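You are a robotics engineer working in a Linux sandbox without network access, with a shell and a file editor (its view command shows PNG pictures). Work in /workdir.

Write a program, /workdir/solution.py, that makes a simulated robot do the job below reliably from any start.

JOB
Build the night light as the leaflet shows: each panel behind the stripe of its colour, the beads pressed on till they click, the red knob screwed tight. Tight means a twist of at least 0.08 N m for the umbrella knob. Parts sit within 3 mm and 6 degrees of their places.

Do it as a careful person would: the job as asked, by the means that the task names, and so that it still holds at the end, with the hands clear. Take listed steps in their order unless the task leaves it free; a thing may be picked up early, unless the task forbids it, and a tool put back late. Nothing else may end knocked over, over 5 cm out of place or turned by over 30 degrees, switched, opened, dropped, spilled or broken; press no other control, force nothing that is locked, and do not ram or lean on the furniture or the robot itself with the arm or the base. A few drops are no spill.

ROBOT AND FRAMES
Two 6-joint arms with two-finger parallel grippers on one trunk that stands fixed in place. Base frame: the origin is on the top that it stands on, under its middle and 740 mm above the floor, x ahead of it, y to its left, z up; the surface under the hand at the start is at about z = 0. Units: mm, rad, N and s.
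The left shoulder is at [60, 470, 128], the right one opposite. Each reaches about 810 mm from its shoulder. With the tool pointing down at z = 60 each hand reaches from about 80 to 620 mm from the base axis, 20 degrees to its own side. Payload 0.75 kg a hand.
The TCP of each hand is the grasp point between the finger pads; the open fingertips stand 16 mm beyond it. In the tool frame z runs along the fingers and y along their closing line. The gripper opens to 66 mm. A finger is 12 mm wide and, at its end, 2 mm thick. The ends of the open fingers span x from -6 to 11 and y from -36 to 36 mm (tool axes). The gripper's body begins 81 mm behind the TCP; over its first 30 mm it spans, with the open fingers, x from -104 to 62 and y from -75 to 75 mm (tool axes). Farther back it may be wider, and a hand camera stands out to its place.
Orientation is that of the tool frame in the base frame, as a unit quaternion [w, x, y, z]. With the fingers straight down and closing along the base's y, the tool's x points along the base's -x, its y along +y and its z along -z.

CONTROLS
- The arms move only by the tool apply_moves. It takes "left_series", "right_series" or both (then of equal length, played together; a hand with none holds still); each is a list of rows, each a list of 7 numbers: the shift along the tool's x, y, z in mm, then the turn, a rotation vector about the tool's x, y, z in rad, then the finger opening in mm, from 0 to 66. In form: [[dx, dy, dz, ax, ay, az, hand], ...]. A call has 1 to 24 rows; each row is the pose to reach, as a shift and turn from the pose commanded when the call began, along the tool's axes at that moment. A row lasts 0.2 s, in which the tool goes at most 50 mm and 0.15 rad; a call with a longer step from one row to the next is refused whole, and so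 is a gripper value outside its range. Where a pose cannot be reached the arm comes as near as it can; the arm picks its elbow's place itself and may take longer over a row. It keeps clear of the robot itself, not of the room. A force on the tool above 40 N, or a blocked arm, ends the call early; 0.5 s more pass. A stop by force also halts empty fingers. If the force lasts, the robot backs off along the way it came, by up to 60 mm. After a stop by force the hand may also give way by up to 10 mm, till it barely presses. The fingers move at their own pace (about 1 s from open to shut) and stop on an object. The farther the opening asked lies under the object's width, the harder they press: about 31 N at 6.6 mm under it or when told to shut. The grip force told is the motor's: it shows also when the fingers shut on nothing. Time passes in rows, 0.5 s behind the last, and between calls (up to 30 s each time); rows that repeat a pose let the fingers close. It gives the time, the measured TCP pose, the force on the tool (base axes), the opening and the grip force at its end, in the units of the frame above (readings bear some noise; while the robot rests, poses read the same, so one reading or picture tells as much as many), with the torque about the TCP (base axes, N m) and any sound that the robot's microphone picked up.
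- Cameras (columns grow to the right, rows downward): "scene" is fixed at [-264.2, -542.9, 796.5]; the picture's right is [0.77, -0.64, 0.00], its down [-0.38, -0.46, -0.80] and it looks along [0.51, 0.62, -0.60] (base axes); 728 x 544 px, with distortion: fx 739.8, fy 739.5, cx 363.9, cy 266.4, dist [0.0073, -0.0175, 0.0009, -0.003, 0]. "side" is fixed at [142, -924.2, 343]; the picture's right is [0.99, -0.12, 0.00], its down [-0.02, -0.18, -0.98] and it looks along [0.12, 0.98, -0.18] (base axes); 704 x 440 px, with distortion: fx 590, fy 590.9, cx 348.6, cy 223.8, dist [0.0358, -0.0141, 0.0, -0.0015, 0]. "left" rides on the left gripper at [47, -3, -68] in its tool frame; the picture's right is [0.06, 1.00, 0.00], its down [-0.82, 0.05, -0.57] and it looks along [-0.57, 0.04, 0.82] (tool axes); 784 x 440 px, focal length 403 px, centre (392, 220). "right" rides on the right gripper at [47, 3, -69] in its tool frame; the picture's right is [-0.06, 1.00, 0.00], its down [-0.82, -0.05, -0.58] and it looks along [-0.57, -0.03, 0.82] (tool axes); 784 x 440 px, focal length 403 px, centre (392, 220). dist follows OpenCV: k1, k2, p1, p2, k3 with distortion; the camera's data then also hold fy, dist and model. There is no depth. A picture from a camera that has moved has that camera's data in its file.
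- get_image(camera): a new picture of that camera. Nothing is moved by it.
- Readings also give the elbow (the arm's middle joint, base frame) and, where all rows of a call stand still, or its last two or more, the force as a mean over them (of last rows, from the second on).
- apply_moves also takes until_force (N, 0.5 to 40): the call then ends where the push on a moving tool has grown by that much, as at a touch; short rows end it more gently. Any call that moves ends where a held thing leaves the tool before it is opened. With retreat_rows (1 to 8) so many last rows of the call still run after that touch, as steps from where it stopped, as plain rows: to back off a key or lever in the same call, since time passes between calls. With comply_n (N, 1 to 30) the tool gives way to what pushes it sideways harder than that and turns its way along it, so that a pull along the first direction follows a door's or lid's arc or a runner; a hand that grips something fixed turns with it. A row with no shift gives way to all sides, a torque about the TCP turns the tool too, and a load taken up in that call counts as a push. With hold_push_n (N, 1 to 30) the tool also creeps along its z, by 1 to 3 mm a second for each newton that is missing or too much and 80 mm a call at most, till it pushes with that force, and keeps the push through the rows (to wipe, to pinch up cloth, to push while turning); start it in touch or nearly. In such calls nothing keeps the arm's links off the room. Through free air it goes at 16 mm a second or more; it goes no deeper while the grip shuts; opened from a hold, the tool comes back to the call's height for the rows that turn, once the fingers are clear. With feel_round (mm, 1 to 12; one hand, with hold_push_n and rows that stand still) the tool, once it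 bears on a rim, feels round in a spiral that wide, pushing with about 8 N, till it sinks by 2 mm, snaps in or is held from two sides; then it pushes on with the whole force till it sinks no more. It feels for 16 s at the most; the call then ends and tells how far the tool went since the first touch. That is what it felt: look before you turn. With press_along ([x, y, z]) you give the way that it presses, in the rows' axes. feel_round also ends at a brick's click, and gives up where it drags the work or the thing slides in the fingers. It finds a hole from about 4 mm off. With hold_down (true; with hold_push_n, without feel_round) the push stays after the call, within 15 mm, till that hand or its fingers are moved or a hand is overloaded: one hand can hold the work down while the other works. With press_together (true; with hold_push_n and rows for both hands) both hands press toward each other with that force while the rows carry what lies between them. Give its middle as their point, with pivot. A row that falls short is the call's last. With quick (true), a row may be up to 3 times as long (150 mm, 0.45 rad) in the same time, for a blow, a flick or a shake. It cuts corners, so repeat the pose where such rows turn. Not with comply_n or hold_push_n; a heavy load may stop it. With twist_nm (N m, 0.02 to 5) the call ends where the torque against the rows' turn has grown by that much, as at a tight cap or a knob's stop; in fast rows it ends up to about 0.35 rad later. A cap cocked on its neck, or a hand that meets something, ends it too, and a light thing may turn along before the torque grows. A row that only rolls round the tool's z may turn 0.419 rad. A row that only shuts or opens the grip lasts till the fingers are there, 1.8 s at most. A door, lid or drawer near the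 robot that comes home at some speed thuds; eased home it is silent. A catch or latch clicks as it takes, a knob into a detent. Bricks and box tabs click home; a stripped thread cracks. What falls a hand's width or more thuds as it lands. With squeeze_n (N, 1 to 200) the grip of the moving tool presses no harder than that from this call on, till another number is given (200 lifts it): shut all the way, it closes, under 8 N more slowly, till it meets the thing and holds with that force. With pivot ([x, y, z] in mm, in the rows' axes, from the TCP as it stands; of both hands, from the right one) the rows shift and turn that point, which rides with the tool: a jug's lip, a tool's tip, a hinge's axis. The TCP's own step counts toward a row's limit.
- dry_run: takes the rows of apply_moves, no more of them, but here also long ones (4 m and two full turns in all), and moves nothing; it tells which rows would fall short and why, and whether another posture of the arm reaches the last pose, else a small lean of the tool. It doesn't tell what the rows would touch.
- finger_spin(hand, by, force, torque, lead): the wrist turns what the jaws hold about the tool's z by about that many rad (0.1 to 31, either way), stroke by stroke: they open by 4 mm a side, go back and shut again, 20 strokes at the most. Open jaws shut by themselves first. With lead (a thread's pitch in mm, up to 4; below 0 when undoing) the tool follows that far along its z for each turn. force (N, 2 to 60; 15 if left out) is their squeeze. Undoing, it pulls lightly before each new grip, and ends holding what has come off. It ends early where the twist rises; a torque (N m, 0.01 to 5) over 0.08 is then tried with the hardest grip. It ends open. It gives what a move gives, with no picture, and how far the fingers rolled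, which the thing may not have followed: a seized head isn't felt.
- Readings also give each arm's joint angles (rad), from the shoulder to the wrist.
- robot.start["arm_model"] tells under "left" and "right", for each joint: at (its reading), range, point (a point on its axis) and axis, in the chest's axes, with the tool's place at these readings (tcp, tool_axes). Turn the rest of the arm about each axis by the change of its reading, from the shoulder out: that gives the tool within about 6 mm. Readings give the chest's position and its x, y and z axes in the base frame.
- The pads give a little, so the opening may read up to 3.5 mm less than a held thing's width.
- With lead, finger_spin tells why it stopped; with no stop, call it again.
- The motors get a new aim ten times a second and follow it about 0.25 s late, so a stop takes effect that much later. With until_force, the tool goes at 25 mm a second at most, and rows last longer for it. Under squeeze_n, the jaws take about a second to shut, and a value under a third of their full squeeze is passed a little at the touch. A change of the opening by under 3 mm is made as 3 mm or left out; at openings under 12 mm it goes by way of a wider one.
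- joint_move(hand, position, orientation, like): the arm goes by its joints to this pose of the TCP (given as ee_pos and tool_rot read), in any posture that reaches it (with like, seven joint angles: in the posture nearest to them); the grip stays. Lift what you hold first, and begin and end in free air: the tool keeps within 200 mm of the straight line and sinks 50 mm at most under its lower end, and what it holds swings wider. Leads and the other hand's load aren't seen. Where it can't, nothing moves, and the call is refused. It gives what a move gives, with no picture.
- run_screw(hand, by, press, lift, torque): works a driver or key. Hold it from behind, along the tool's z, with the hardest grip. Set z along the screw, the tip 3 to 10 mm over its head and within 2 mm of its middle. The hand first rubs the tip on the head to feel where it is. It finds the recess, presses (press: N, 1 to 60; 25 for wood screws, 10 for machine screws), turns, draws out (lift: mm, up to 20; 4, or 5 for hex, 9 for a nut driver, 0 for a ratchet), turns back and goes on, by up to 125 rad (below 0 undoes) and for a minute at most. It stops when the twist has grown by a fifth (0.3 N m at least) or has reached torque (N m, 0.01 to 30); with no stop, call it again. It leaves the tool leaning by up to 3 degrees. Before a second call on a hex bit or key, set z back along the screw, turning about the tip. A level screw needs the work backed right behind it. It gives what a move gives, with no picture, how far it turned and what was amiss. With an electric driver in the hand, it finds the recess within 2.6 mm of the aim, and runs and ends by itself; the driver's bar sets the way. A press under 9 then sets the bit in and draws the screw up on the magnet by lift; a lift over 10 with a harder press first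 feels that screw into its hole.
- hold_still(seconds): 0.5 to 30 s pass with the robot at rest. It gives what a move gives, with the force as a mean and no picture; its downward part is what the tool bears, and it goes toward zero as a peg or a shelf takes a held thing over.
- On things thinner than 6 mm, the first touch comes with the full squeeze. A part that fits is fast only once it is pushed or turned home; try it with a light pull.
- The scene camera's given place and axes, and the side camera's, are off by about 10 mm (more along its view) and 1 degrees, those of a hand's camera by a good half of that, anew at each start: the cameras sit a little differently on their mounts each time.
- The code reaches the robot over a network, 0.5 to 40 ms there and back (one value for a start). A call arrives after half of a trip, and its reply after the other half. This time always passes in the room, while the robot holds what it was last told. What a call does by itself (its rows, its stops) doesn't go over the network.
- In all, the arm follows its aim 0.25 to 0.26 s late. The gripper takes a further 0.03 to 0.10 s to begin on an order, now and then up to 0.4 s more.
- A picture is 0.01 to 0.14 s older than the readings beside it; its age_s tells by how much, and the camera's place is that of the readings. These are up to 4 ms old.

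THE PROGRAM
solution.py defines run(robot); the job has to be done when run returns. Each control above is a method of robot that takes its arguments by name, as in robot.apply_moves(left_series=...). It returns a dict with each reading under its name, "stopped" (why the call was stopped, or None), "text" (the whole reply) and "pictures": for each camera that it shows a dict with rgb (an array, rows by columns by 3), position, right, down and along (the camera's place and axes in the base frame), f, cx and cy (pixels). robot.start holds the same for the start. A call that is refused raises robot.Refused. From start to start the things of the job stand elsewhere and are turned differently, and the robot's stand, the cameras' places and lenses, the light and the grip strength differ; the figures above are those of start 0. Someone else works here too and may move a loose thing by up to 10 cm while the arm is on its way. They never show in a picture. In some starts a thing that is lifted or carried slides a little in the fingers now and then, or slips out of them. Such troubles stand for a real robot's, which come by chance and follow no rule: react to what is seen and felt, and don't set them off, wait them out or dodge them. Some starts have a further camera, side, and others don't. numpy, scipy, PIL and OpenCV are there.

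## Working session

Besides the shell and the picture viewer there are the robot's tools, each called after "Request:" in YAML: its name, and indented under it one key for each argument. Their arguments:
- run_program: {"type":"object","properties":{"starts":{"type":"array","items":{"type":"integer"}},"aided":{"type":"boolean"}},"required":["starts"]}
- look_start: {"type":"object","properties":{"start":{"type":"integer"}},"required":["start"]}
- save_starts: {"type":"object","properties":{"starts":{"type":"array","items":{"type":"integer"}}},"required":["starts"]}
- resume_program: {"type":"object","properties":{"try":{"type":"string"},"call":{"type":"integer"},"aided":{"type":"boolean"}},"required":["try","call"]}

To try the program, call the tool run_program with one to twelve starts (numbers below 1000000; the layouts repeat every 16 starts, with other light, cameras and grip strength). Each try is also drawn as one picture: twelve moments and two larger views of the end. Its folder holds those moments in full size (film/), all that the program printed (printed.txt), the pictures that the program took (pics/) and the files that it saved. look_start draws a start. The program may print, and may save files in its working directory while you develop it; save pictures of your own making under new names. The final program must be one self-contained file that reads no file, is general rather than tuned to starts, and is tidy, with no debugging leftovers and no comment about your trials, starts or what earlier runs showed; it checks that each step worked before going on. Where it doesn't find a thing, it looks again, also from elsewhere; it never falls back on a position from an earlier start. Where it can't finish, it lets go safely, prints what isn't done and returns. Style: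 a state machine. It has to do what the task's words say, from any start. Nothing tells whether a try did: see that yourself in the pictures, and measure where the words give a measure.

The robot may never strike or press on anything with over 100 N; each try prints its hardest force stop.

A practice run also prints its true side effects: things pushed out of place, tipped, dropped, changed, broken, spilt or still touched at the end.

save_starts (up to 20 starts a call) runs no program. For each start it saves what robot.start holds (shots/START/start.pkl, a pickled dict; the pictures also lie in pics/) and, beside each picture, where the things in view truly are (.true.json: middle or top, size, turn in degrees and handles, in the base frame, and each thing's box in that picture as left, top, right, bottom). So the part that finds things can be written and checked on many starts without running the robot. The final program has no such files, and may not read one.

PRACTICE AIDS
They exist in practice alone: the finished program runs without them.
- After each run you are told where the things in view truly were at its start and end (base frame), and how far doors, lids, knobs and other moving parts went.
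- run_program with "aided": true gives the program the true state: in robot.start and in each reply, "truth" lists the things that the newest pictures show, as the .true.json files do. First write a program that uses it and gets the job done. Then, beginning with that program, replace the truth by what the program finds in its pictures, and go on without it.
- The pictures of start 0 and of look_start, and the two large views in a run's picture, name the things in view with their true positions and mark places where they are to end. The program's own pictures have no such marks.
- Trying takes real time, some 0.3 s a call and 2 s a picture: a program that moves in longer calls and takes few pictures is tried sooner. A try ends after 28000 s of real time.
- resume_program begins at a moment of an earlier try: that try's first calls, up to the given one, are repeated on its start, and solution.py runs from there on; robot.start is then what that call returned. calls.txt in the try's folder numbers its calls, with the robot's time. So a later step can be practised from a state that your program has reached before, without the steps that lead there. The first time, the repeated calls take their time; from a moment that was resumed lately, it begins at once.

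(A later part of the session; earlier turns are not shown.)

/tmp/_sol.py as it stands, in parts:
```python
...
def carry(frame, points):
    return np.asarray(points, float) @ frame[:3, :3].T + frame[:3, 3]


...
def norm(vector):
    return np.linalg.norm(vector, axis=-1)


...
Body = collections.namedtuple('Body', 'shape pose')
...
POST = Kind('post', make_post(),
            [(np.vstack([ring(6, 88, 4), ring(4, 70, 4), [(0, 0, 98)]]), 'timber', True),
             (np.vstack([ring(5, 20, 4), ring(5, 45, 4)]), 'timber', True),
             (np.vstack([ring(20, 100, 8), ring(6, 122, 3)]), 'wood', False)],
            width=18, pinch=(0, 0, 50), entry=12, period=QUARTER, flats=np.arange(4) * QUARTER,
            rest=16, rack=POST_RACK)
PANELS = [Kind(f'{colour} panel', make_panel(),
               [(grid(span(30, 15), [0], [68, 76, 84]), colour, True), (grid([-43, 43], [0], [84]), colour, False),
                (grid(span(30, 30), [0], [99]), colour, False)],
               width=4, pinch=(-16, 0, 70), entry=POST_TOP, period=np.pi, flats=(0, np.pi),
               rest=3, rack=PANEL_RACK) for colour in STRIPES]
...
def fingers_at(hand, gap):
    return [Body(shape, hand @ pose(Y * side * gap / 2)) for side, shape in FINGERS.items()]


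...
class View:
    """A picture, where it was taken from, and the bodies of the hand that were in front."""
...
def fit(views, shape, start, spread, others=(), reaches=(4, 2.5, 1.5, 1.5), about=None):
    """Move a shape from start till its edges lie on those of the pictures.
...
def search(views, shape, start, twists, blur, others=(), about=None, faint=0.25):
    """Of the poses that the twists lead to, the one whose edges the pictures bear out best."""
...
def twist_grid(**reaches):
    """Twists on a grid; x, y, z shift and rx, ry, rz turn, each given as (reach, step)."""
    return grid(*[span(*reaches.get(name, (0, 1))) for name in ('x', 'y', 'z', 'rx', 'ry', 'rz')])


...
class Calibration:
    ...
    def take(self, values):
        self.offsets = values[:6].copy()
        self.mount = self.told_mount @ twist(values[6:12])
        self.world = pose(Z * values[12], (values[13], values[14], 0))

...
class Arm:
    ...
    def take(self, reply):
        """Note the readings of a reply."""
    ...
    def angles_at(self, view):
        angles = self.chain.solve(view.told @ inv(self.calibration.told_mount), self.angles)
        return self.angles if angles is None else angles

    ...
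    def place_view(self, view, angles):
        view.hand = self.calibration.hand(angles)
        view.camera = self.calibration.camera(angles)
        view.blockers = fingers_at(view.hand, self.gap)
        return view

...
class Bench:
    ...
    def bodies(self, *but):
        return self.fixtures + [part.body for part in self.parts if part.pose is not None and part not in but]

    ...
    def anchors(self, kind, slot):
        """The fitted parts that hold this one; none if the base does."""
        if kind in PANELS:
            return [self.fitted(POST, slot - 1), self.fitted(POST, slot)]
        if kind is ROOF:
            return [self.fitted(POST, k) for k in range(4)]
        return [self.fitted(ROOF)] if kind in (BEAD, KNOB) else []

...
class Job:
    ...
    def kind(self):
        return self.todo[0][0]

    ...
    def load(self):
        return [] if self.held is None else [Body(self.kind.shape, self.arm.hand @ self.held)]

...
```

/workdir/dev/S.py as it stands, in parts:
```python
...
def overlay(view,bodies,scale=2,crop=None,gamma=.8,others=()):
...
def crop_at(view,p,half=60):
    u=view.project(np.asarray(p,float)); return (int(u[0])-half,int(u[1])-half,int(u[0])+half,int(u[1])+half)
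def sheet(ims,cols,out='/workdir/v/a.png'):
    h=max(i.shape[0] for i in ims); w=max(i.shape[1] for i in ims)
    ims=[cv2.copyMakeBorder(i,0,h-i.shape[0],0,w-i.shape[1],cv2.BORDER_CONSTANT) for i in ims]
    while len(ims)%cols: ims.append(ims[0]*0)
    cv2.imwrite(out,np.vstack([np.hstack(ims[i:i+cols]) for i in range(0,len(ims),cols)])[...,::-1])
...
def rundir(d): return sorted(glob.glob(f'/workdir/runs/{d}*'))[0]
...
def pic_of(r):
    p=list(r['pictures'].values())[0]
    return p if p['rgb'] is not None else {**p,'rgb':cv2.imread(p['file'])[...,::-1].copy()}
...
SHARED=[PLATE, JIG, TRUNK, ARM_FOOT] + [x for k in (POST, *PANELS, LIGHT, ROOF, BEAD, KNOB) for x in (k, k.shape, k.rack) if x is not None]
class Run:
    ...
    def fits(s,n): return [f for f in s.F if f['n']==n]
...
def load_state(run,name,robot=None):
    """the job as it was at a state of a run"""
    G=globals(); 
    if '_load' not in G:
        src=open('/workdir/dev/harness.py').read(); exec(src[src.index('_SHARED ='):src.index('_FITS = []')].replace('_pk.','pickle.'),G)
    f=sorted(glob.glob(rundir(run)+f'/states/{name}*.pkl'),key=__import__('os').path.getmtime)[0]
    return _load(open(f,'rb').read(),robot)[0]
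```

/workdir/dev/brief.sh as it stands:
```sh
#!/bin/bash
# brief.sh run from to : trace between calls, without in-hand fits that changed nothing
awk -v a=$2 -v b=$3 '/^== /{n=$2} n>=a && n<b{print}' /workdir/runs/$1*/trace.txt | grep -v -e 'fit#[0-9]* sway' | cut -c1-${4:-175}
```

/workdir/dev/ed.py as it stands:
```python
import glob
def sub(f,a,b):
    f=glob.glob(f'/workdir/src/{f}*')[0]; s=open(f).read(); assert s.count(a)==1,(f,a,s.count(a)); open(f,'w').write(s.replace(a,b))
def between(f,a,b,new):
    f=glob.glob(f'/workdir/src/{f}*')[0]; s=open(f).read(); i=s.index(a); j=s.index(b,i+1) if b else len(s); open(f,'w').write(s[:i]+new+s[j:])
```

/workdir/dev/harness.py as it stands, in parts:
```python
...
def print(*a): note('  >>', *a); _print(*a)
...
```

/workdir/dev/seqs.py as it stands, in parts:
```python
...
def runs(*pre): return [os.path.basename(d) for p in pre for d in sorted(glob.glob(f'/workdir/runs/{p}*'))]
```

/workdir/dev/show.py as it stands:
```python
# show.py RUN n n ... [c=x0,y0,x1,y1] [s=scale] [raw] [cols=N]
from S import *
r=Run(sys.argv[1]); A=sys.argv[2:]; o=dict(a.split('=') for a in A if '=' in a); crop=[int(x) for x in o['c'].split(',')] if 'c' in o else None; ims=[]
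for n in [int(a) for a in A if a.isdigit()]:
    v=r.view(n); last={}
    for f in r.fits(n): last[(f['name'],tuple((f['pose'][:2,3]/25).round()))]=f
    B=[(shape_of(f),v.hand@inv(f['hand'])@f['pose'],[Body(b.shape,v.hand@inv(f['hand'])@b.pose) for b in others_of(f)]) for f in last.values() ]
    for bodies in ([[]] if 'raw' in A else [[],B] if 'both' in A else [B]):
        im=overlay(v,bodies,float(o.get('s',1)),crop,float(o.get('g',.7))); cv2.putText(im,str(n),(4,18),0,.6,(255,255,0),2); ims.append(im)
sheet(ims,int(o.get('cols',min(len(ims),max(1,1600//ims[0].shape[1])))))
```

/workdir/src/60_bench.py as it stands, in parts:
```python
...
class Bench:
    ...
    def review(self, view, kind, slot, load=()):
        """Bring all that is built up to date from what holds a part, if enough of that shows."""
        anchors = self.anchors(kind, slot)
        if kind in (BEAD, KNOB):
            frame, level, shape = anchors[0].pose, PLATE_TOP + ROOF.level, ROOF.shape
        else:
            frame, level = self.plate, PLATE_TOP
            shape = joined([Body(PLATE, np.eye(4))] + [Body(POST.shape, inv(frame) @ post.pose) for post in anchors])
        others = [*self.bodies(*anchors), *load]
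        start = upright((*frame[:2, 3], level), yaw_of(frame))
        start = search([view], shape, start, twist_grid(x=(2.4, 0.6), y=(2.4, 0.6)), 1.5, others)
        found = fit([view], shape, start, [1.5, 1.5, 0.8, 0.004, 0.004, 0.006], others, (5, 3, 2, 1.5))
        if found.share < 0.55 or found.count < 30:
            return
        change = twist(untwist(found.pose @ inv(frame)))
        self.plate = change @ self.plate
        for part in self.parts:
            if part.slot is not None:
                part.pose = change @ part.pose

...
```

```bash
cd /workdir/dev; cat harness.py; cat build.py; cat t47.py; cat ../src/50_planning.py | head -130
```

```text
# ======================= development harness =======================
import pickle as _pk, os as _os, time as _tm, zlib as _zl, base64 as _b64, sys as _sys, traceback as _tb
np.set_printoptions(precision=2, suppress=True, linewidth=200)
_RESUME = None
_STOP = None
_LOG = []
def note(*a):
    line = ' '.join(str(x) for x in a); _LOG.append(line)
    with open('trace.txt', 'a') as f: f.write(line + '\n')
_print = print
def print(*a): note('  >>', *a); _print(*a)
class Rec:
    def __init__(s, robot):
        s._r = robot; s.start = robot.start; s.Refused = robot.Refused; s.n = 0
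        s.f = open('rec.pkl', 'wb'); s._put(('start', {}, robot.start))
    def _put(s, item):
        _pk.dump(item, s.f); s.f.flush()
    def __getattr__(s, name):
        fn = getattr(s._r, name)
        def call(**kw):
            s.n += 1
            try: r = fn(**kw)
            except s.Refused as e:
                s._put((name, kw, ('refused', str(e)))); note('REFUSED', s.n, e); raise
            if name == 'get_image': s._put((name, kw, {**r, 'pictures': {c: {**p, 'rgb': None} for c, p in r['pictures'].items()}}))
            else:
                s._put((name, kw, r)); p = prose(r)
                if r['stopped'] or p or name not in ('apply_moves', 'joint_move') or len(kw) > 1 and name == 'apply_moves': note('  !!', s.n, name, r['stopped'], p)
            return r
        return call
def prose(r): return ' | '.join(l for l in r['text'].splitlines() if not l.startswith(('left_', 'right_', 'chest', 'time_s', 'left joints', 'right joints')))
def six(t): return (np.r_[t[:3], t[3:] / DEG]).round(2)
def _name(shape):
    for k in (POST, *PANELS, LIGHT, ROOF, BEAD, KNOB):
        if k.shape is shape: return k.name
    return 'plate' if shape is PLATE else 'other'
_SHARED = [PLATE, JIG, TRUNK, ARM_FOOT] + [x for k in (POST, *PANELS, LIGHT, ROOF, BEAD, KNOB) for x in (k, k.shape, k.rack) if x is not None]
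_CLASSES = {c.__name__: c for c in (Job, Arm, Bench, Part, Chain, Calibration, Friction, Body, Fit)}
def _dump(job, state, robot):
    import io
    class P(_pk.Pickler):
        def persistent_id(s, o):
            if o is robot: return ('robot',)
            if isinstance(o, View): return ('none',)
            if isinstance(o, type) and o.__name__ in _CLASSES: return ('class', o.__name__)
            if isinstance(o, dict) and 'text' in o and 'stopped' in o and 'pictures' in o: return ('reply', {k: v for k, v in o.items() if k != 'pictures'})
            for i, x in enumerate(_SHARED):
                if o is x: return ('shared', i)
        def reducer_override(s, o):
            if type(o) in (Body, Fit): return type(o), tuple(o)
            return NotImplemented
    b = io.BytesIO(); P(b, 2).dump((job, state)); return b.getvalue()
def _load(data, robot):
    import io
    class U(_pk.Unpickler):
        def persistent_load(s, p): return {'robot': lambda: robot, 'none': lambda: None, 'class': lambda: _CLASSES[p[1]], 'reply': lambda: p[1], 'shared': lambda: _SHARED[p[1]]}[p[0]]()
    return U(io.BytesIO(data)).load()
_FITS = []
def _instrument(robot, job):
    global fit
    plain = fit; look = Arm.look; follow = Arm.follow
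    def fit(views, shape, start, spread, others=(), *a, **k):
        f = plain(views, shape, start, spread, others, *a, **k)
        if getattr(views[-1], 'n', None) and job.bench and _sys._getframe(2).f_code.co_name != 'discover':
            v = views[-1]; about = v.hand @ PADS if _sys._getframe(1).f_code.co_name in ('locate_held', 'sway') else start
            note(f'    fit#{v.n} {_sys._getframe(1).f_code.co_name} {_name(shape)} v{len(views)} s{f.share:.2f} n{f.count}', six(untwist(inv(about) @ f.pose @ inv(start) @ about)))
            _FITS.append(dict(n=v.n, name=_name(shape), start=start, pose=f.pose, camera=v.camera, hand=v.hand, gap=job.arm.gap, others=[(_SHARED.index(b.shape), b.pose) for b in others if any(b.shape is x for x in _SHARED)]))
        return f
    def look2(s):
        v = look(s); v.n = robot.n; return v
    def follow2(s, *paths, **k):
        r = follow(s, *paths, **k)
        if job.bench:
            goal = paths[-1][-1]; e = np.r_[s.hand[:3, 3] - goal[:3, 3], untwist(s.hand @ inv(goal))[3:]]
            f = _sys._getframe(1)
            while f.f_code.co_name == 'move': f = f.f_back
            who = f.f_code.co_name
            note(f'  move#{robot.n} {who}{k.get("push") or ""} x{sum(map(len, paths))} to', goal[:3, 3].round(1), 'err', six(e), 'F', s.reading('contact_force'), 'gap', s.gap, *(('off', job.off_seat()) if job.held is not None and who not in ('take', 'get_clear') else ()))
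        return r
    Arm.look = look2; Arm.follow = follow2
def run(robot):
    robot = Rec(robot); t0 = _tm.time()
    if _RESUME:
        job, name, robot.n = *_load(_b64.b64decode(_RESUME[0]), robot), _RESUME[1]; state = getattr(job, name); job.__dict__.setdefault('shunned', []); job.__dict__.setdefault('steps', 0)
        for k, v in Job.__dict__.get('_defaults', {}).items(): job.__dict__.setdefault(k, v)
    else: job = Job(robot); state = job.start
    _instrument(robot, job); _os.makedirs('states', exist_ok=True)
    try:
        while state:
            note(f'== {robot.n} t={job.arm.reply["time_s"]:.0f} real={_tm.time()-t0:.0f} {state.__name__}', *((job.kind.name, job.todo[0][1]) if job.todo else ()))
            open(f'states/{robot.n}_{state.__name__}.pkl', 'wb').write(_dump(job, state.__name__, robot))
            if _STOP and _STOP(job, state.__name__): break
            was = state.__name__
            state = job.step(state) if hasattr(job, 'step') else state()
            if was == 'start' and job.bench:
                note('plate', job.bench.plate[:3, 3], yaw_of(job.bench.plate) / DEG, [(p.kind.name, None if p.pose is None else p.pose[:2, 3].round().tolist()) for p in job.bench.parts])
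    except Exception:
        note(_tb.format_exc()); print(_tb.format_exc()[-600:])
    _pk.dump(_FITS, open('fits.pkl', 'wb'))
    print('left', len(job.todo), 'calls', robot.n, 'sim', job.arm.reply['time_s'], 'real', round(_tm.time() - t0))
"""build.py            final build
build.py dev [stop=N] [resume=RUN:CALL] [files]"""
import glob,sys,os,base64
def source(): return ''.join(open(f).read() for f in sorted(glob.glob('/workdir/src/*.py')))
if __name__=='__main__':
    s=source()
    for a in sys.argv[1:]:
        if a=='dev': s+=open('/workdir/dev/harness.py').read()
        elif a.startswith('stop='): s+=f'\n_STOP=lambda job,name: len(LEAFLET)-len(job.todo)>={a[5:]}\n'
        elif a.startswith('resume='):
            run,call=a[7:].split(':'); f=sorted(glob.glob(f'/workdir/runs/{run}*/states/{call}*.pkl' if '_' in call else f'/workdir/runs/{run}*/states/{call}_*.pkl'),key=os.path.getmtime)[0]; print(f)
            s+=f'\n_RESUME=({base64.b64encode(open(f,"rb").read())!r},{call.split("_")[0]})\n'
        else: s+='\n\n'+open(a).read()
    open('/workdir/solution.py','w').write(s)
    compile(s,'solution.py','exec'); print(len(s.splitlines()),'lines')
# panel: offsets at the end of line-up and after the first lowering, in the frame of the seat (x toward the hidden post)
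from S import *
import re,os
rows=[]
for d in sorted(sum([glob.glob('/workdir/runs/'+a+'*') for a in sys.argv[1:]],[])):
    name=os.path.basename(d); L=open(d+'/trace.txt').read().splitlines()
    for i,l in enumerate(L):
        if l.startswith('== ') and ' insert ' in l and 'panel' in l:
            try: j=load_state(name,f'{l.split()[1]}_insert')
            except Exception as e: continue
            seat=j.seat; P=j.arm.hand@j.held
            s=np.sign(seat[:3,0]@(P[:3,3]-j.arm.hand[:3,3])); ax=seat[:3,0]*s; ay=np.cross(Z,ax)
            o=j.off_seat(); yaw=wrap(yaw_of(P)-yaw_of(seat),np.pi)
            offs=[]
            for m in L[i+1:]:
                if m.startswith('== '): break
                q=re.search(r'lower_to x.*off \[(.*?)\]',m)
                if q: offs.append(np.array(q[1].split(),float))
            rv=[np.array(re.search(r'\[(.*?)\]',m)[1].split(),float) for m in L[i-4:i] if 'review' in m]
            rows.append([o@ax,o@ay,yaw*36.5,offs[0]@ax,offs[0]@ay])
            if abs(offs[0]@ay+yaw*36.5)>1.1: print(name,l.split()[1],l.split()[5],np.array(rows[-1]))
R=np.array(rows); print(len(R),R.mean(0),R.std(0)); print('corr',np.corrcoef(R.T).round(2))


# ---------------------------------------------------------------- planning

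class Space:
    """The free room for the hand, and what it carries, among some bodies."""

    CELL, ORIGIN, SIZE = 2.0, np.array([-300, -500]), (600, 620)
    MARGINS = (1, 3, 6, 10, 16)
    FLOORS = (1, 1, 1, 20, 48)      # the wide margins also keep clear of loose parts that are not known
    STRIDES = {0: 3, 1: 4, 3: 6, 6: 11, 10: 20, 16: 36}     # mm a row, by the margin that is kept

    def __init__(self, arm, bodies, opening, load=None):
        self.arm = arm
        heights = np.full(self.SIZE, -99, np.float32)
        solids = [carry(frame, solid) for shape, frame in bodies for solid in shape.solids]
        for solid in sorted(solids, key=lambda corners: corners[:, 2].max()):
            cv2.fillConvexPoly(heights, cv2.convexHull(self.cells(solid)[:, ::-1].copy()), solid[:, 2].max())
        discs = [cv2.getStructuringElement(cv2.MORPH_ELLIPSE, (margin | 1,) * 2) for margin in self.MARGINS]
        self.levels = np.array([np.maximum(cv2.dilate(heights, disc) + margin, floor)
                                for disc, margin, floor in zip(discs, self.MARGINS, self.FLOORS)])
        moving = fingers_at(np.eye(4), opening) + ([load] if load else [])
        self.points = np.vstack([PALM] + [carry(frame, shape.skin) for shape, frame in moving])

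    def cells(self, points):
        cells = ((points[:, :2] - self.ORIGIN) / self.CELL).round()
        return np.clip(cells, 0, np.array(self.SIZE) - 1).astype(np.int32)

    def margin(self, hand):
        """The widest of the margins that the hand keeps there; 0 if it touches."""
        points = carry(hand, self.points)
        x, y = self.cells(points).T
        return (0, *self.MARGINS)[(points[:, 2] > self.levels[:, x, y]).all(1).sum()]

    def clearance(self, hand):
        """The margin kept there; 0 also if the arm cannot get there."""
        margin = self.margin(hand)
        return margin if margin and self.arm.posture(hand) is not None else 0

    def stops(self, start, goal):
        """Postures worth going through: behind, over and between two poses."""
        arm = self.arm
        first, last = arm.polar(start), arm.polar(goal)
        places = [arm.polar(hand @ pose(-Z * by)) for hand in (start, goal) for by in (30, 70)]
        for end in (first, last):
            places += [end + [out, 0, up, 0, 0, 0] for out, up in grid([0, 50, -50], [25, 60, 110, 170])]
        for share, height in grid([0.3, 0.7], [200, 260]):
            places.append(first + share * (last - first))
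            places[-1][2] = height
        hands = [arm.eased(arm.from_polar(place), (12, -12, 25, -25)) for place in places]
        return [arm.posture(hand) for hand in hands if self.clearance(hand)]

    def leg(self, first, last, ends):
        """The poses, their spacing and their margins on turning the joints evenly; None if the hand would touch."""
        count = int(norm((last - first) * [450, 400, 300, 150, 150, 80]) / 9) + 1
        before, steps = self.arm.calibration.hand(first), []
        for angles in np.linspace(first, last, count + 1)[1:]:
            hand = self.arm.calibration.hand(angles)
            margin = self.margin(hand) if self.arm.allows(angles) else 0
            if not margin and min(stretch(hand, end) for end in ends) > 12:
                return None
            steps.append((hand, stretch(before, hand), margin))
            before = hand
        return steps

    def route(self, goal):
        """Poses a row apart that lead to the goal, keeping wide margins where they can; None if there is no way."""
        arm = self.arm
        if arm.posture(goal) is None:
            return None
        postures = [arm.angles, arm.posture(goal), *self.stops(arm.hand, goal)]
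        hands = [arm.calibration.hand(angles) for angles in postures]
        ways, queue, order = {0: (0.0, [])}, [], itertools.count()

        def offer(cost, stop, source, steps=None):
            heapq.heappush(queue, (cost + stretch(hands[stop], goal), next(order), cost, stop, source, steps))

        reached = 0
        while reached != 1:
            for stop in set(range(len(hands))) - set(ways) if reached is not None else ():
                offer(ways[reached][0] + stretch(hands[reached], hands[stop]) + 15, stop, reached)
            if not queue:
                return None
            *_, cost, stop, source, steps = heapq.heappop(queue)
            reached = None
            if stop in ways:
                continue
            if steps:
                ways[stop], reached = (cost, ways[source][1] + steps), stop
            elif steps := self.leg(postures[source], postures[stop], hands[:2]):
                risk = sum(length * (36 / self.STRIDES[margin]) ** 1.6 for _, length, margin in steps)
                offer(ways[source][0] + risk + 15, stop, source, steps)
        return self.paced(ways[1][1])

    def paced(self, steps):
        """Thin the steps out to rows, slowly where there is little room and toward the end."""
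        margins = [margin for *_, margin in steps] + [6]
        rows, due, before = [], 0.0, self.arm.hand
        for k, (hand, length, _) in enumerate(steps):
            turn = norm(untwist(inv(before) @ hand)[3:])
            share = max(length / self.STRIDES[min(margins[max(k - 2, 0):k + 4])], turn / 0.13)
            if due and due + share > 1:
                rows, due = rows + [before], 0.0
            due, before = due + share, hand
        return rows + [before]


def share_in_sight(hand, points, bodies):
    """How many of the points no body would hide from the hand's camera."""
    eye, hidden = carry(hand, CAMERA_PLACE), np.zeros(len(points), bool)
    for shape, frame in bodies:
        hidden |= shape.hides(carry(inv(frame), eye), carry(inv(frame), points))
    return 1 - hidden.mean()


def around(hand, target, distance):
    """Poses that look at the target from all sides, first those across the hand's present view."""
    turns = np.array([90, -90, 0, 45, -45, 135, -135, 180]) * DEG
    return [aimed(target, yaw_of(hand) + turn, (0, -15 * DEG), distance) for turn in turns]


def aimed(target, yaw, tilt, distance):
    """The pose of the hand from which its camera has the target well in the picture."""
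    hand = hand_pose(0, yaw, rot(Z * yaw) @ np.r_[tilt, 0])
    return shifted(hand, target - carry(hand, CAMERA_PLACE + distance * rot(Y * -21 * DEG) @ Z))
```

```bash
cd /workdir/dev; cat > e1.py <<'EOF'
from ed import *
sub('60',"""        start = search([view], shape, start, twist_grid(x=(2.4, 0.6), y=(2.4, 0.6)), 1.5, others)
        found = fit([view], shape, start, [1.5, 1.5, 0.8, 0.004, 0.004, 0.006], others, (5, 3, 2, 1.5))
""","""        aside = search([view], shape, start, twist_grid(x=(2.4, 0.6), y=(2.4, 0.6)), 1.5, others)
        near, far = (fit([view], shape, guess, [1.5, 1.5, 0.8, 0.004, 0.004, 0.006], others, (5, 3, 2, 1.5))
                     for guess in (start, aside))
        found = far if far.share > near.share + 0.05 else near
""")
EOF
python3 e1.py; bash brief.sh 031_start89 195 226 220; python3 show.py 031_start89 207 210 212 214 216 218 raw cols=2 s=1
```

```text
== 195 t=222 real=418 bring blue panel 0
  move#197 travel x48 to [336.5 198.  217.6] err [ 0.89 -0.67 -1.07  0.19 -0.12  0.05] F [-4.4  4.1 -2.1] gap 2.8 off [  1.07  -0.42 119.89]
    fit#199 locate_held blue panel v1 s0.98 n153 [-0.01  0.02 -0.01  0.01 -0.02 -0.1 ]
    fit#199 locate_held blue panel v1 s0.98 n153 [-0.    0.02 -0.01  0.01 -0.02 -0.11]
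    fit#199 review other v1 s0.95 n317 [-0.33 -0.05  0.23 -0.16  0.05 -0.02]
== 199 t=234 real=429 line_up blue panel 0
  move#200 line_up x4 to [336.3 198.2 194.4] err [ 0.14  0.73 -0.39  0.   -0.1  -0.06] F [0.1 0.3 2.4] gap 2.8 off [ 0.26  0.73 97.61]
  move#201 line_up x2 to [336.3 198.2 188.9] err [ 0.26 -0.14 -0.8  -0.   -0.1  -0.07] F [ 0.7 -0.8  1.5] gap 2.8 off [ 0.38 -0.14 91.71]
    fit#202 locate_held blue panel v1 s0.99 n153 [-0.    0.01  0.01 -0.    0.   -0.01]
    fit#202 locate_held blue panel v1 s0.99 n152 [-0.01  0.    0.02  0.01  0.   -0.01]
    fit#202 review other v1 s0.95 n303 [-0.32 -0.33  0.1  -0.09 -0.1   0.05]
  move#203 line_up x2 to [336.3 198.4 194.4] err [-0.58 -0.55  0.22 -0.    0.05 -0.09] F [ 1.  -1.6 -3.2] gap 2.8 off [-0.67 -0.55 98.22]
  move#204 line_up x2 to [336.3 198.4 188.9] err [ 0.03 -0.24 -1.28  0.08 -0.02 -0.11] F [1.  0.  2.2] gap 2.8 off [ 0.04 -0.12 91.21]
    fit#205 locate_held blue panel v1 s0.99 n153 [-0. -0.  0. -0. -0. -0.]
    fit#205 locate_held blue panel v1 s0.99 n153 [-0.01 -0.    0.01  0.   -0.   -0.  ]
    fit#205 review other v1 s0.94 n305 [ 0.1  -0.02  0.25 -0.11 -0.15  0.03]
  move#206 line_up x2 to [336.3 198.4 194.6] err [-0.41 -0.38 -0.66 -0.    0.05 -0.12] F [ 0.6 -1.6 -3.7] gap 2.8 off [-0.51 -0.38 97.34]
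  move#207 line_up x2 to [336.3 198.4 189.1] err [-0.2   0.33 -0.46  0.08 -0.03  0.19] F [0.4 0.4 2.3] gap 2.8 off [-0.12  0.45 92.03]
    fit#208 locate_held blue panel v1 s0.99 n153 [-0.01  0.    0.   -0.    0.    0.  ]
    fit#208 locate_held blue panel v1 s0.99 n153 [-0.01  0.    0.01 -0.    0.    0.  ]
    fit#208 review other v1 s0.98 n300 [-0.44 -0.14  0.24 -0.08 -0.12  0.  ]
== 208 t=241 real=437 insert blue panel 0
  move#209 lower_to x2 to [335.9 198.3 182.6] err [-0.27  0.42 -1.06 -0.08 -0.04  0.33] F [ 0.4 -0.5  2.7] gap 2.8 off [-0.15  0.31 84.95]
    fit#210 locate_held blue panel v1 s0.99 n153 [-0.    0.    0.01 -0.03  0.   -0.  ]
    fit#210 locate_held blue panel v1 s0.99 n153 [-0.01  0.    0.01 -0.03  0.   -0.  ]
  move#211 lower_to x2 to [335.9 198.3 176.6] err [ 0.14  0.23 -0.45  0.09 -0.06  0.16] F [ 0.4 -0.3  1.8] gap 2.8 off [ 0.26  0.35 79.53]
    fit#212 locate_held blue panel v1 s0.98 n133 [ 0.   -0.    0.01  0.01 -0.01 -0.01]
    fit#212 locate_held blue panel v1 s0.98 n133 [-0.01 -0.    0.04  0.   -0.03 -0.01]
  move#213 lower_to x3 to [335.9 198.3 166.6] err [-0.04  0.26 -0.27  0.07 -0.05  0.14] F [ 1.1 -1.1  2.3] gap 2.8 off [ 0.06  0.36 69.72]
    fit#214 locate_held blue panel v1 s0.98 n130 [-0.01  0.01  0.01  0.   -0.    0.  ]
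    fit#214 locate_held blue panel v1 s0.98 n130 [-0.02  0.    0.03  0.   -0.02  0.  ]
  move#215 lower_to x8 to [335.9 198.3 136.6] err [ 0.49  0.   -0.1  -0.03 -0.11 -0.1 ] F [0.  0.3 1.8] gap 2.8 off [ 0.62 -0.03 39.91]
    fit#216 locate_held blue panel v1 s0.96 n111 [ 0.    0.06  0.01 -0.18  0.    0.03]
    fit#216 locate_held blue panel v1 s0.95 n111 [-0.    0.08  0.02 -0.27 -0.    0.01]
  move#217 lower_to x11 to [335.9 198.3  95.6] err [ 2.25  1.9   4.49 -0.22 -0.11  0.43] F [-0.7  2.1  9.4] gap 2.8 off [2.49 1.61 3.54]
    fit#218 locate_held blue panel v1 s1.00 n73 [-0.03  0.15 -0.03  0.11 -0.01 -0.04]
    fit#218 locate_held blue panel v1 s1.00 n73 [-0.01  0.13 -0.07  0.16  0.01 -0.04]
  move#219 lower_to7 x2 to [335.7 198.3  95.6] err [ 1.85  1.5   2.12 -0.06 -0.16  0.46] F [-1.7  2.4 12.6] gap 2.8 off [2.18 1.42 1.14]
    fit#220 locate_held blue panel v1 s0.98 n66 [-0.01 -0.01 -0.02 -0.02 -0.02 -0.08]
    fit#220 locate_held blue panel v1 s0.98 n66 [-0.    0.02 -0.03 -0.1  -0.02 -0.08]
  move#221 let_go x1 to [338.3 199.4  98. ] err [-0.7   0.51  0.13  0.18  0.14  0.12] F [-2.7  1.6  2.6] gap 2.8 off [2.11 1.6  1.55]
  move#223 let_go x3 to [337.9 199.5 131.2] err [ 0.05  0.02  0.6  -0.05 -0.11  0.08] F [ 0.6 -0.2 -4.4] gap 22.8
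== 223 t=254 real=458 inspect blue panel 0
    fit#224 review other v1 s0.53 n674 [ 0.26  0.24  0.32 -0.32  0.11 -0.23]
    fit#224 locate_over blue panel v1 s0.44 n66 [ 0.61  1.36  0.43 -0.17  0.05 -1.83]
    fit#224 locate_over blue panel v1 s0.61 n75 [-0.24 -0.1   0.98  0.16 -0.03 -0.94]
    fit#224 splayed post v1 s0.83 n264 [-0.24 -1.69  0.85 -1.12  0.3  -0.6 ]
    fit#224 splayed post v1 s0.29 n59 [-0.01  0.    0.07  0.18 -0.05  0.07]
  >> blue panel, inspect: the part does not sit right
== 224 t=254 real=460 recover blue panel 0
  move#225 get_clear x3 to [338.2 199.3 157. ] err [ 0.07 -0.2   0.11  0.13  0.13 -0.01] F [ 1.   0.  -3.4] gap 22.8
== 225 t=255 real=461 choose blue panel 0
== 225 t=255 real=461 approach blue panel 0
  move#227 travel x32 to [338.7 176.4 140.6] err [ 0.57  0.03  0.56 -0.06  0.04 -0.13] F [0.  0.2 2.4] gap 22.8
    fit#229 locate blue panel v1 s0.85 n94 [ 0.31 -0.37  0.35 -0.01  0.1  -0.56]
    fit#229 locate blue panel v1 s0.68 n98 [ 1.03 -0.42  0.4  -0.03  0.07  1.17]
    fit#229 locate blue panel v1 s0.86 n94 [ 2.64 -0.36  0.31 -0.01  0.14  1.15]Traceback (most recent call last):
  File "/workdir/dev/show.py", line 5, in <module>
    v=r.view(n); last={}
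  File "/workdir/dev/S.py", line 59, in view
    F=s.fits(n); p=pic_of(s.R[n-s.n0][2])
                   ~~~~~~^^^^^^^^^^^^^^^^
  File "/workdir/dev/S.py", line 50, in pic_of
    p=list(r['pictures'].values())[0]
      ~~~~~~~~~~~~~~~~~~~~~~~~~~~~^^^
IndexError: list index out of range
```

View /workdir/v/a.png

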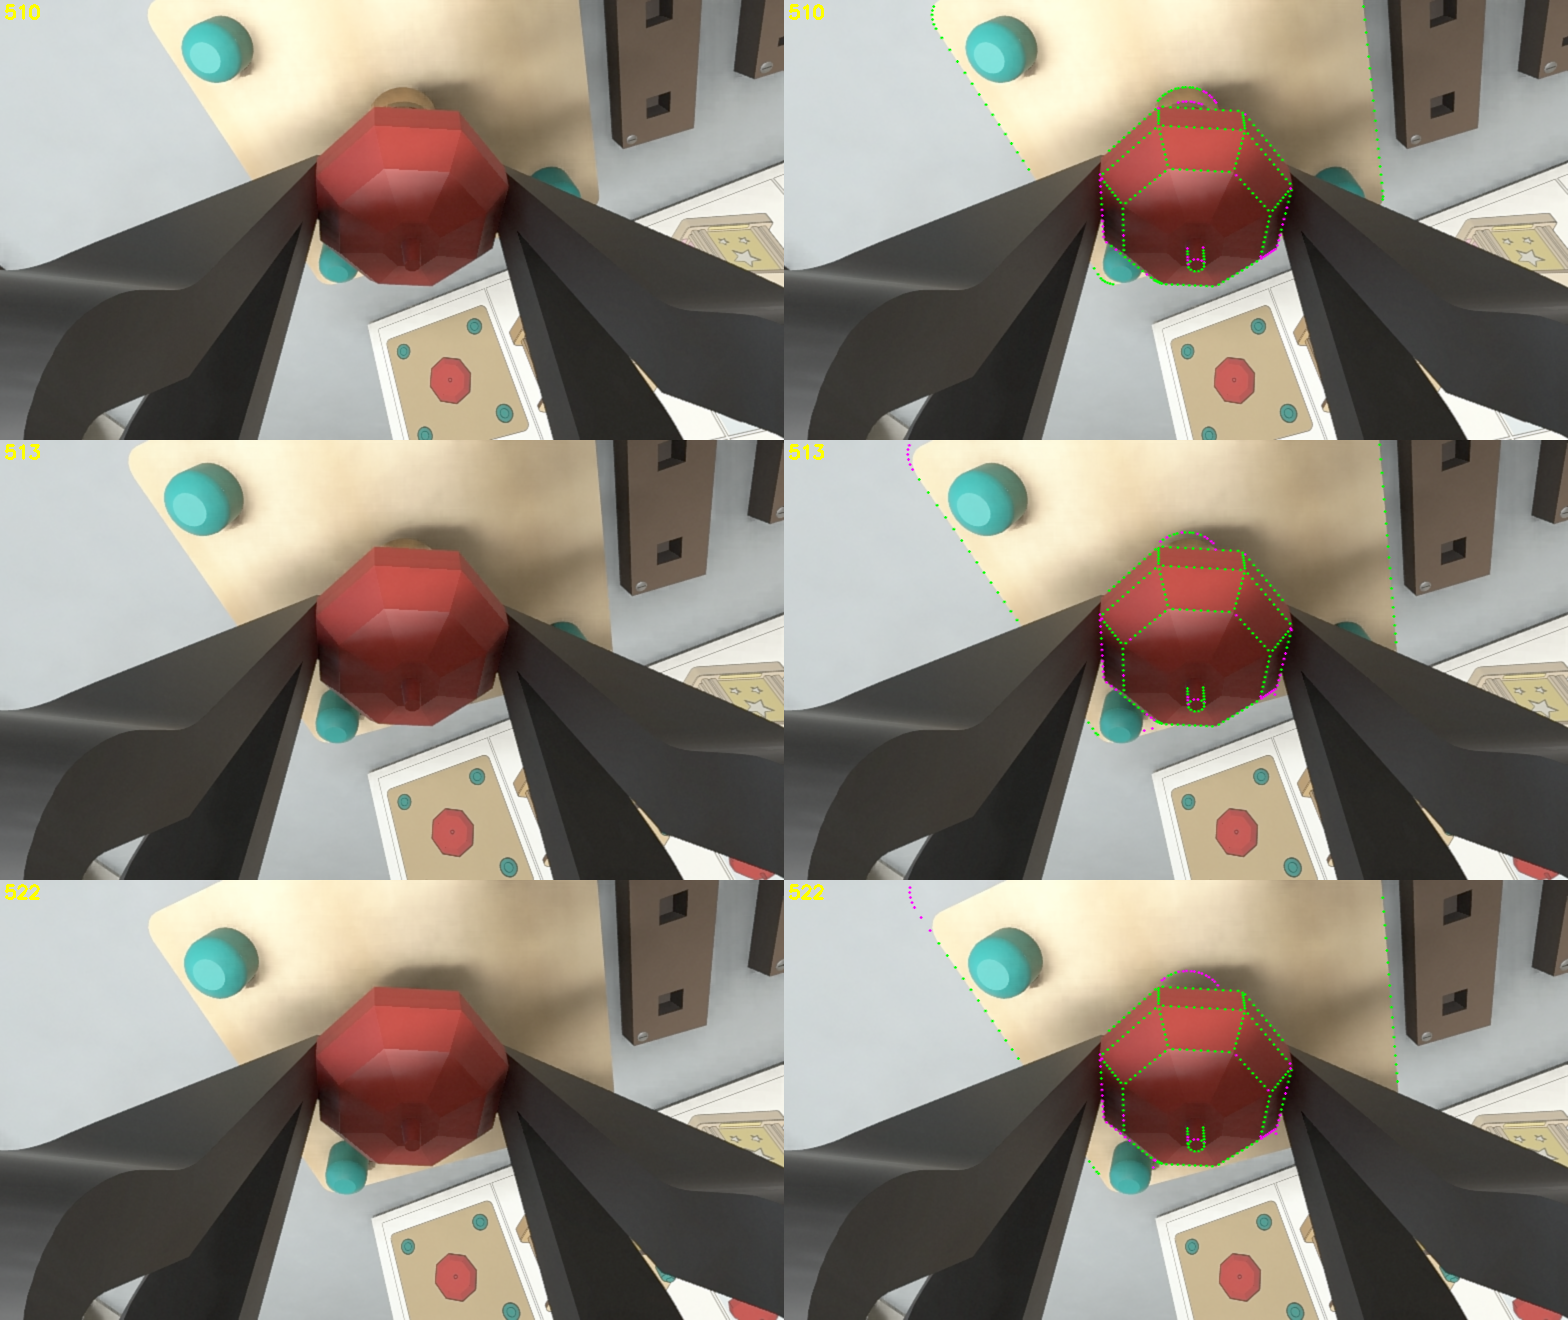

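```bash
cd /workdir/dev; python3 show.py 031_start89 208 210 212 214 216 218 raw cols=2 s=1
```

```text
(no output)
```

View /workdir/v/a.png

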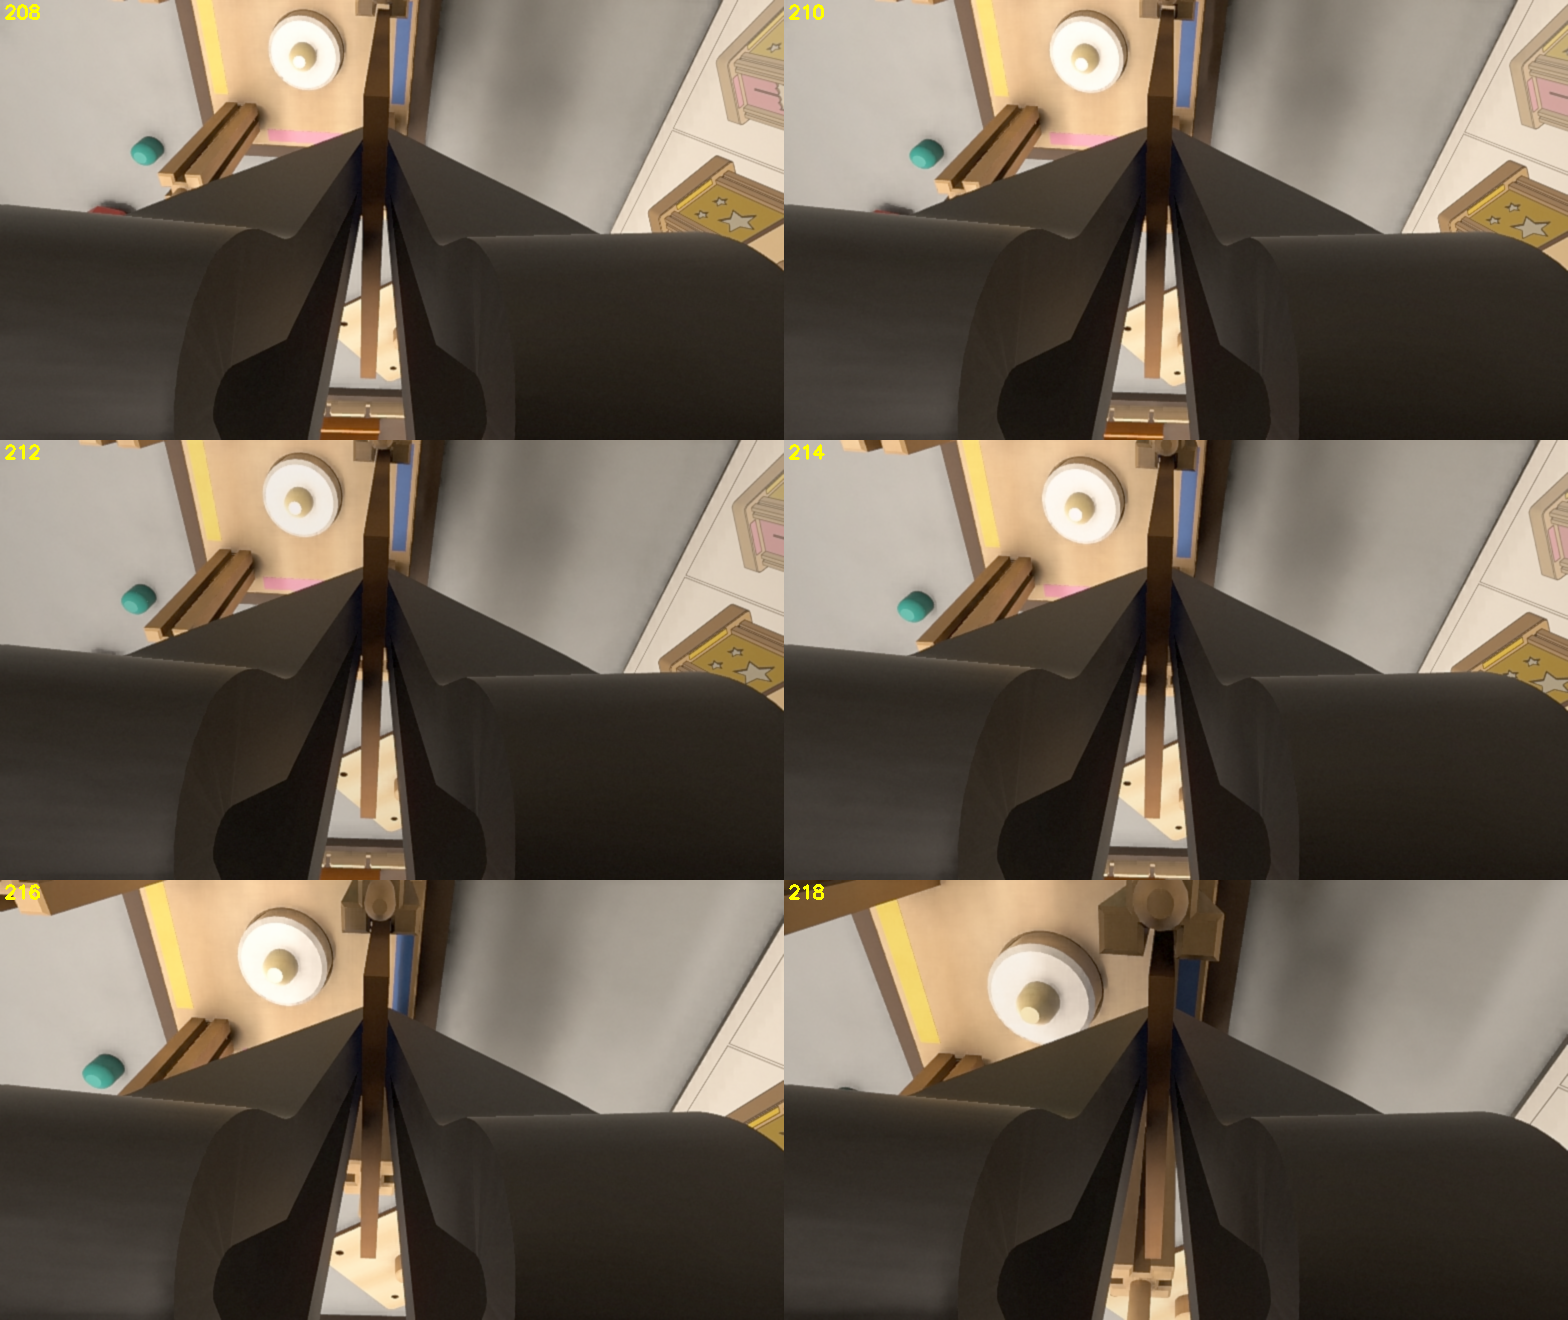

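```bash
cd /workdir/dev; export OMP_NUM_THREADS=1 OPENBLAS_NUM_THREADS=1; cat > t51.py <<'EOF'
# collect the pictures of all panel insertions
from seqs import *
half=int(sys.argv[1]); res=[]
for name in runs(*sys.argv[2:])[half::2]:
    d=rundir(name); ins=[l.split() for l in open(d+'/trace.txt') if l.startswith('== ') and ' insert ' in l and 'panel' in l]
    T=[l.split() for l in open(d+'/trace.txt') if l.startswith('== ')]
    if not ins: continue
    r=Run(name)
    for t in ins:
        k=T.index(t); job=load_state(name,f'{t[1]}_insert'); out=[]
        for n in range(int(t[1]),int(T[k+1][1])+1):
            call,kw,rep=r.R[n-r.n0]
            if isinstance(rep,tuple): continue
            if call!='get_image': job.arm.take(rep); continue
            p=pic_of(rep); v=View(p); job.arm.angles=job.arm.angles_at(v); job.arm.place_view(v,job.arm.angles)
            H=[f for f in r.fits(n) if f['name']==job.kind.name and np.allclose(f['hand'],np.eye(4),atol=1e-6)]
            if H: out.append(dict(n=n,file=[q for q in rep['pictures'].values()][0].get('file'),f=p['f'],cx=p['cx'],cy=p['cy'],camera=v.camera,hand=v.hand,gap=job.arm.gap,held=H[0]['pose']))
        b=job.bench
        res.append(dict(name=name,n=int(t[1]),next=T[k+1][4],kind=job.kind.name,slot=job.todo[0][1],plate=b.plate,seat=job.seat,posts=[p.pose for p in b.anchors(*job.todo[0])],
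            others=[(SHARED.index(s),f) for s,f in b.bodies(*b.anchors(*job.todo[0])) if any(s is x for x in SHARED)],pics=out))
pickle.dump(res,open(f'/tmp/t51_{half}.pkl','wb')); print(len(res))
EOF
time (python3 t51.py 0 024 025 028 031 & python3 t51.py 1 024 025 028 031; wait)
```

```text
103
121
real	0m13.872s
user	0m23.638s
sys	0m0.859s
```

```bash
cd /workdir/dev; export OMP_NUM_THREADS=1 OPENBLAS_NUM_THREADS=1; cat > P.py <<'EOF'
from S import *
INS=sorted(pickle.load(open('/tmp/t51_0.pkl','rb'))+pickle.load(open('/tmp/t51_1.pkl','rb')),key=lambda i:(i['name'],i['n']))
def view_of(p):
    return View(dict(rgb=cv2.imread(p['file'])[...,::-1],f=p['f'],cx=p['cx'],cy=p['cy'],position=[0,0,0],right=X,down=Y,along=Z),p['camera'],p['hand'],fingers_at(p['hand'],p['gap']))
def height(i,p): return (p['hand']@p['held'])[2,3]-i['seat'][2,3]
def at(i,h):
    c=[p for p in i['pics'] if abs(height(i,p)-h)<4]
    return c[0] if c else None
def posts(i,p):
    return sorted(i['posts'],key=lambda q:norm(q[:2,3]-p['hand'][:2,3]))
WEDGED=[('031_start89',208),('028_start82',317)]
EOF
cat > t52.py <<'EOF'
from P import *
for i in INS:
    if i['name']=='025_start62': print(i['name'],i['n'],i['kind'],i['next'],[round(height(i,p)) for p in i['pics']])
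print([(i['name'],i['n'],i['next']) for i in INS if i['next']!='inspect'])
EOF
python3 t52.py; grep -n ">>" ../runs/025_start62/trace.txt
```

```text
025_start62 193 blue panel inspect [92, 86, 80, 70, 40, 0]
025_start62 224 green panel inspect [92, 86, 80, 70, 40, 1]
025_start62 261 yellow panel inspect [94, 86, 79, 69, 40, 3, 1]
025_start62 294 pink panel inspect [91, 87, 80, 69, 40, 2, 0]
[('024_start58', 251, 'recover'), ('024_start58', 311, 'recover'), ('025_start63', 243, 'recover'), ('025_start67', 308, 'recover'), ('025_start70', 249, 'line_up'), ('025_start70', 268, 'line_up'), ('028_start82', 300, 'line_up'), ('028_start82', 317, 'line_up'), ('031_start89', 252, 'recover'), ('031_start89', 265, 'line_up'), ('031_start89', 282, 'line_up'), ('031_start89', 299, 'line_up'), ('031_start89', 316, 'line_up'), ('031_start89', 333, 'recover'), ('031_start89', 353, 'line_up'), ('031_start89', 378, 'line_up'), ('031_start89', 400, 'line_up'), ('031_start89', 425, 'line_up'), ('031_start89', 450, 'recover'), ('031_start89', 472, 'line_up'), ('031_start89', 488, 'line_up'), ('031_start89', 504, 'line_up'), ('031_start89', 520, 'line_up'), ('031_start89', 539, 'recover'), ('031_start89', 570, 'line_up'), ('031_start89', 595, 'line_up'), ('031_start89', 618, 'line_up'), ('031_start89', 643, 'line_up'), ('031_start89', 668, 'recover'), ('031_start89', 699, 'line_up'), ('031_start89', 715, 'line_up'), ('031_start89', 740, 'line_up'), ('031_start89', 765, 'line_up'), ('031_start89', 790, 'recover')]
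813:  >> roof, insert: the part does not go in
1066:  >> roof, insert: the part does not go in
1161:  >> roof, line_up: the part has shifted in the fingers
1257:  >> roof, insert: the part has shifted in the fingers
1274:  >> roof, bring: the part has shifted in the fingers
1318:  >> roof, insert: the part has shifted in the fingers
1386:  >> roof, insert: the part has shifted in the fingers
1445:  >> roof, insert: the part is not in the fingers
1462:  >> roof, seek: the part is nowhere to be seen
1464:  >> Not done: roof, bead, bead, bead, bead, knob
1466:  >> left 6 calls 628 sim 747.7 real 1222
```

```bash
cd /workdir/dev; export OMP_NUM_THREADS=1 OPENBLAS_NUM_THREADS=1; cat > t52.py <<'EOF'
from P import *
sel=[i for i in INS if (i['name'],i['n']) in WEDGED+[('025_start62',261),('025_start62',294),('025_start70',249),('025_start70',268),('028_start82',300)]]+INS[3::40][:5]
ims=[]
for i in sel:
    p=at(i,40)
    if not p: print('none',i['name'],i['n'],[round(height(i,p)) for p in i['pics']]); continue
    v=view_of(p); near,far=posts(i,p); oth=[Body(PANELS[0].shape,p['hand']@p['held'])]+[Body(SHARED[k],f) for k,f in i['others']]
    c=crop_at(v,carry(far,Z*90),45); c=(c[0]+10,c[1],c[2]-10,c[3])
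    im=overlay(v,[(POST.shape,far,oth)],4,c); cv2.putText(im,f"{i['name'][-2:]}:{i['n']}",(5,20),0,.7,(0,255,0),2); ims.append(im)
    c=crop_at(v,carry(near,Z*90),45); 
sheet(ims,6)
EOF
python3 t52.py
```

```text
none 028_start82 300 [94, 90, 90]
```

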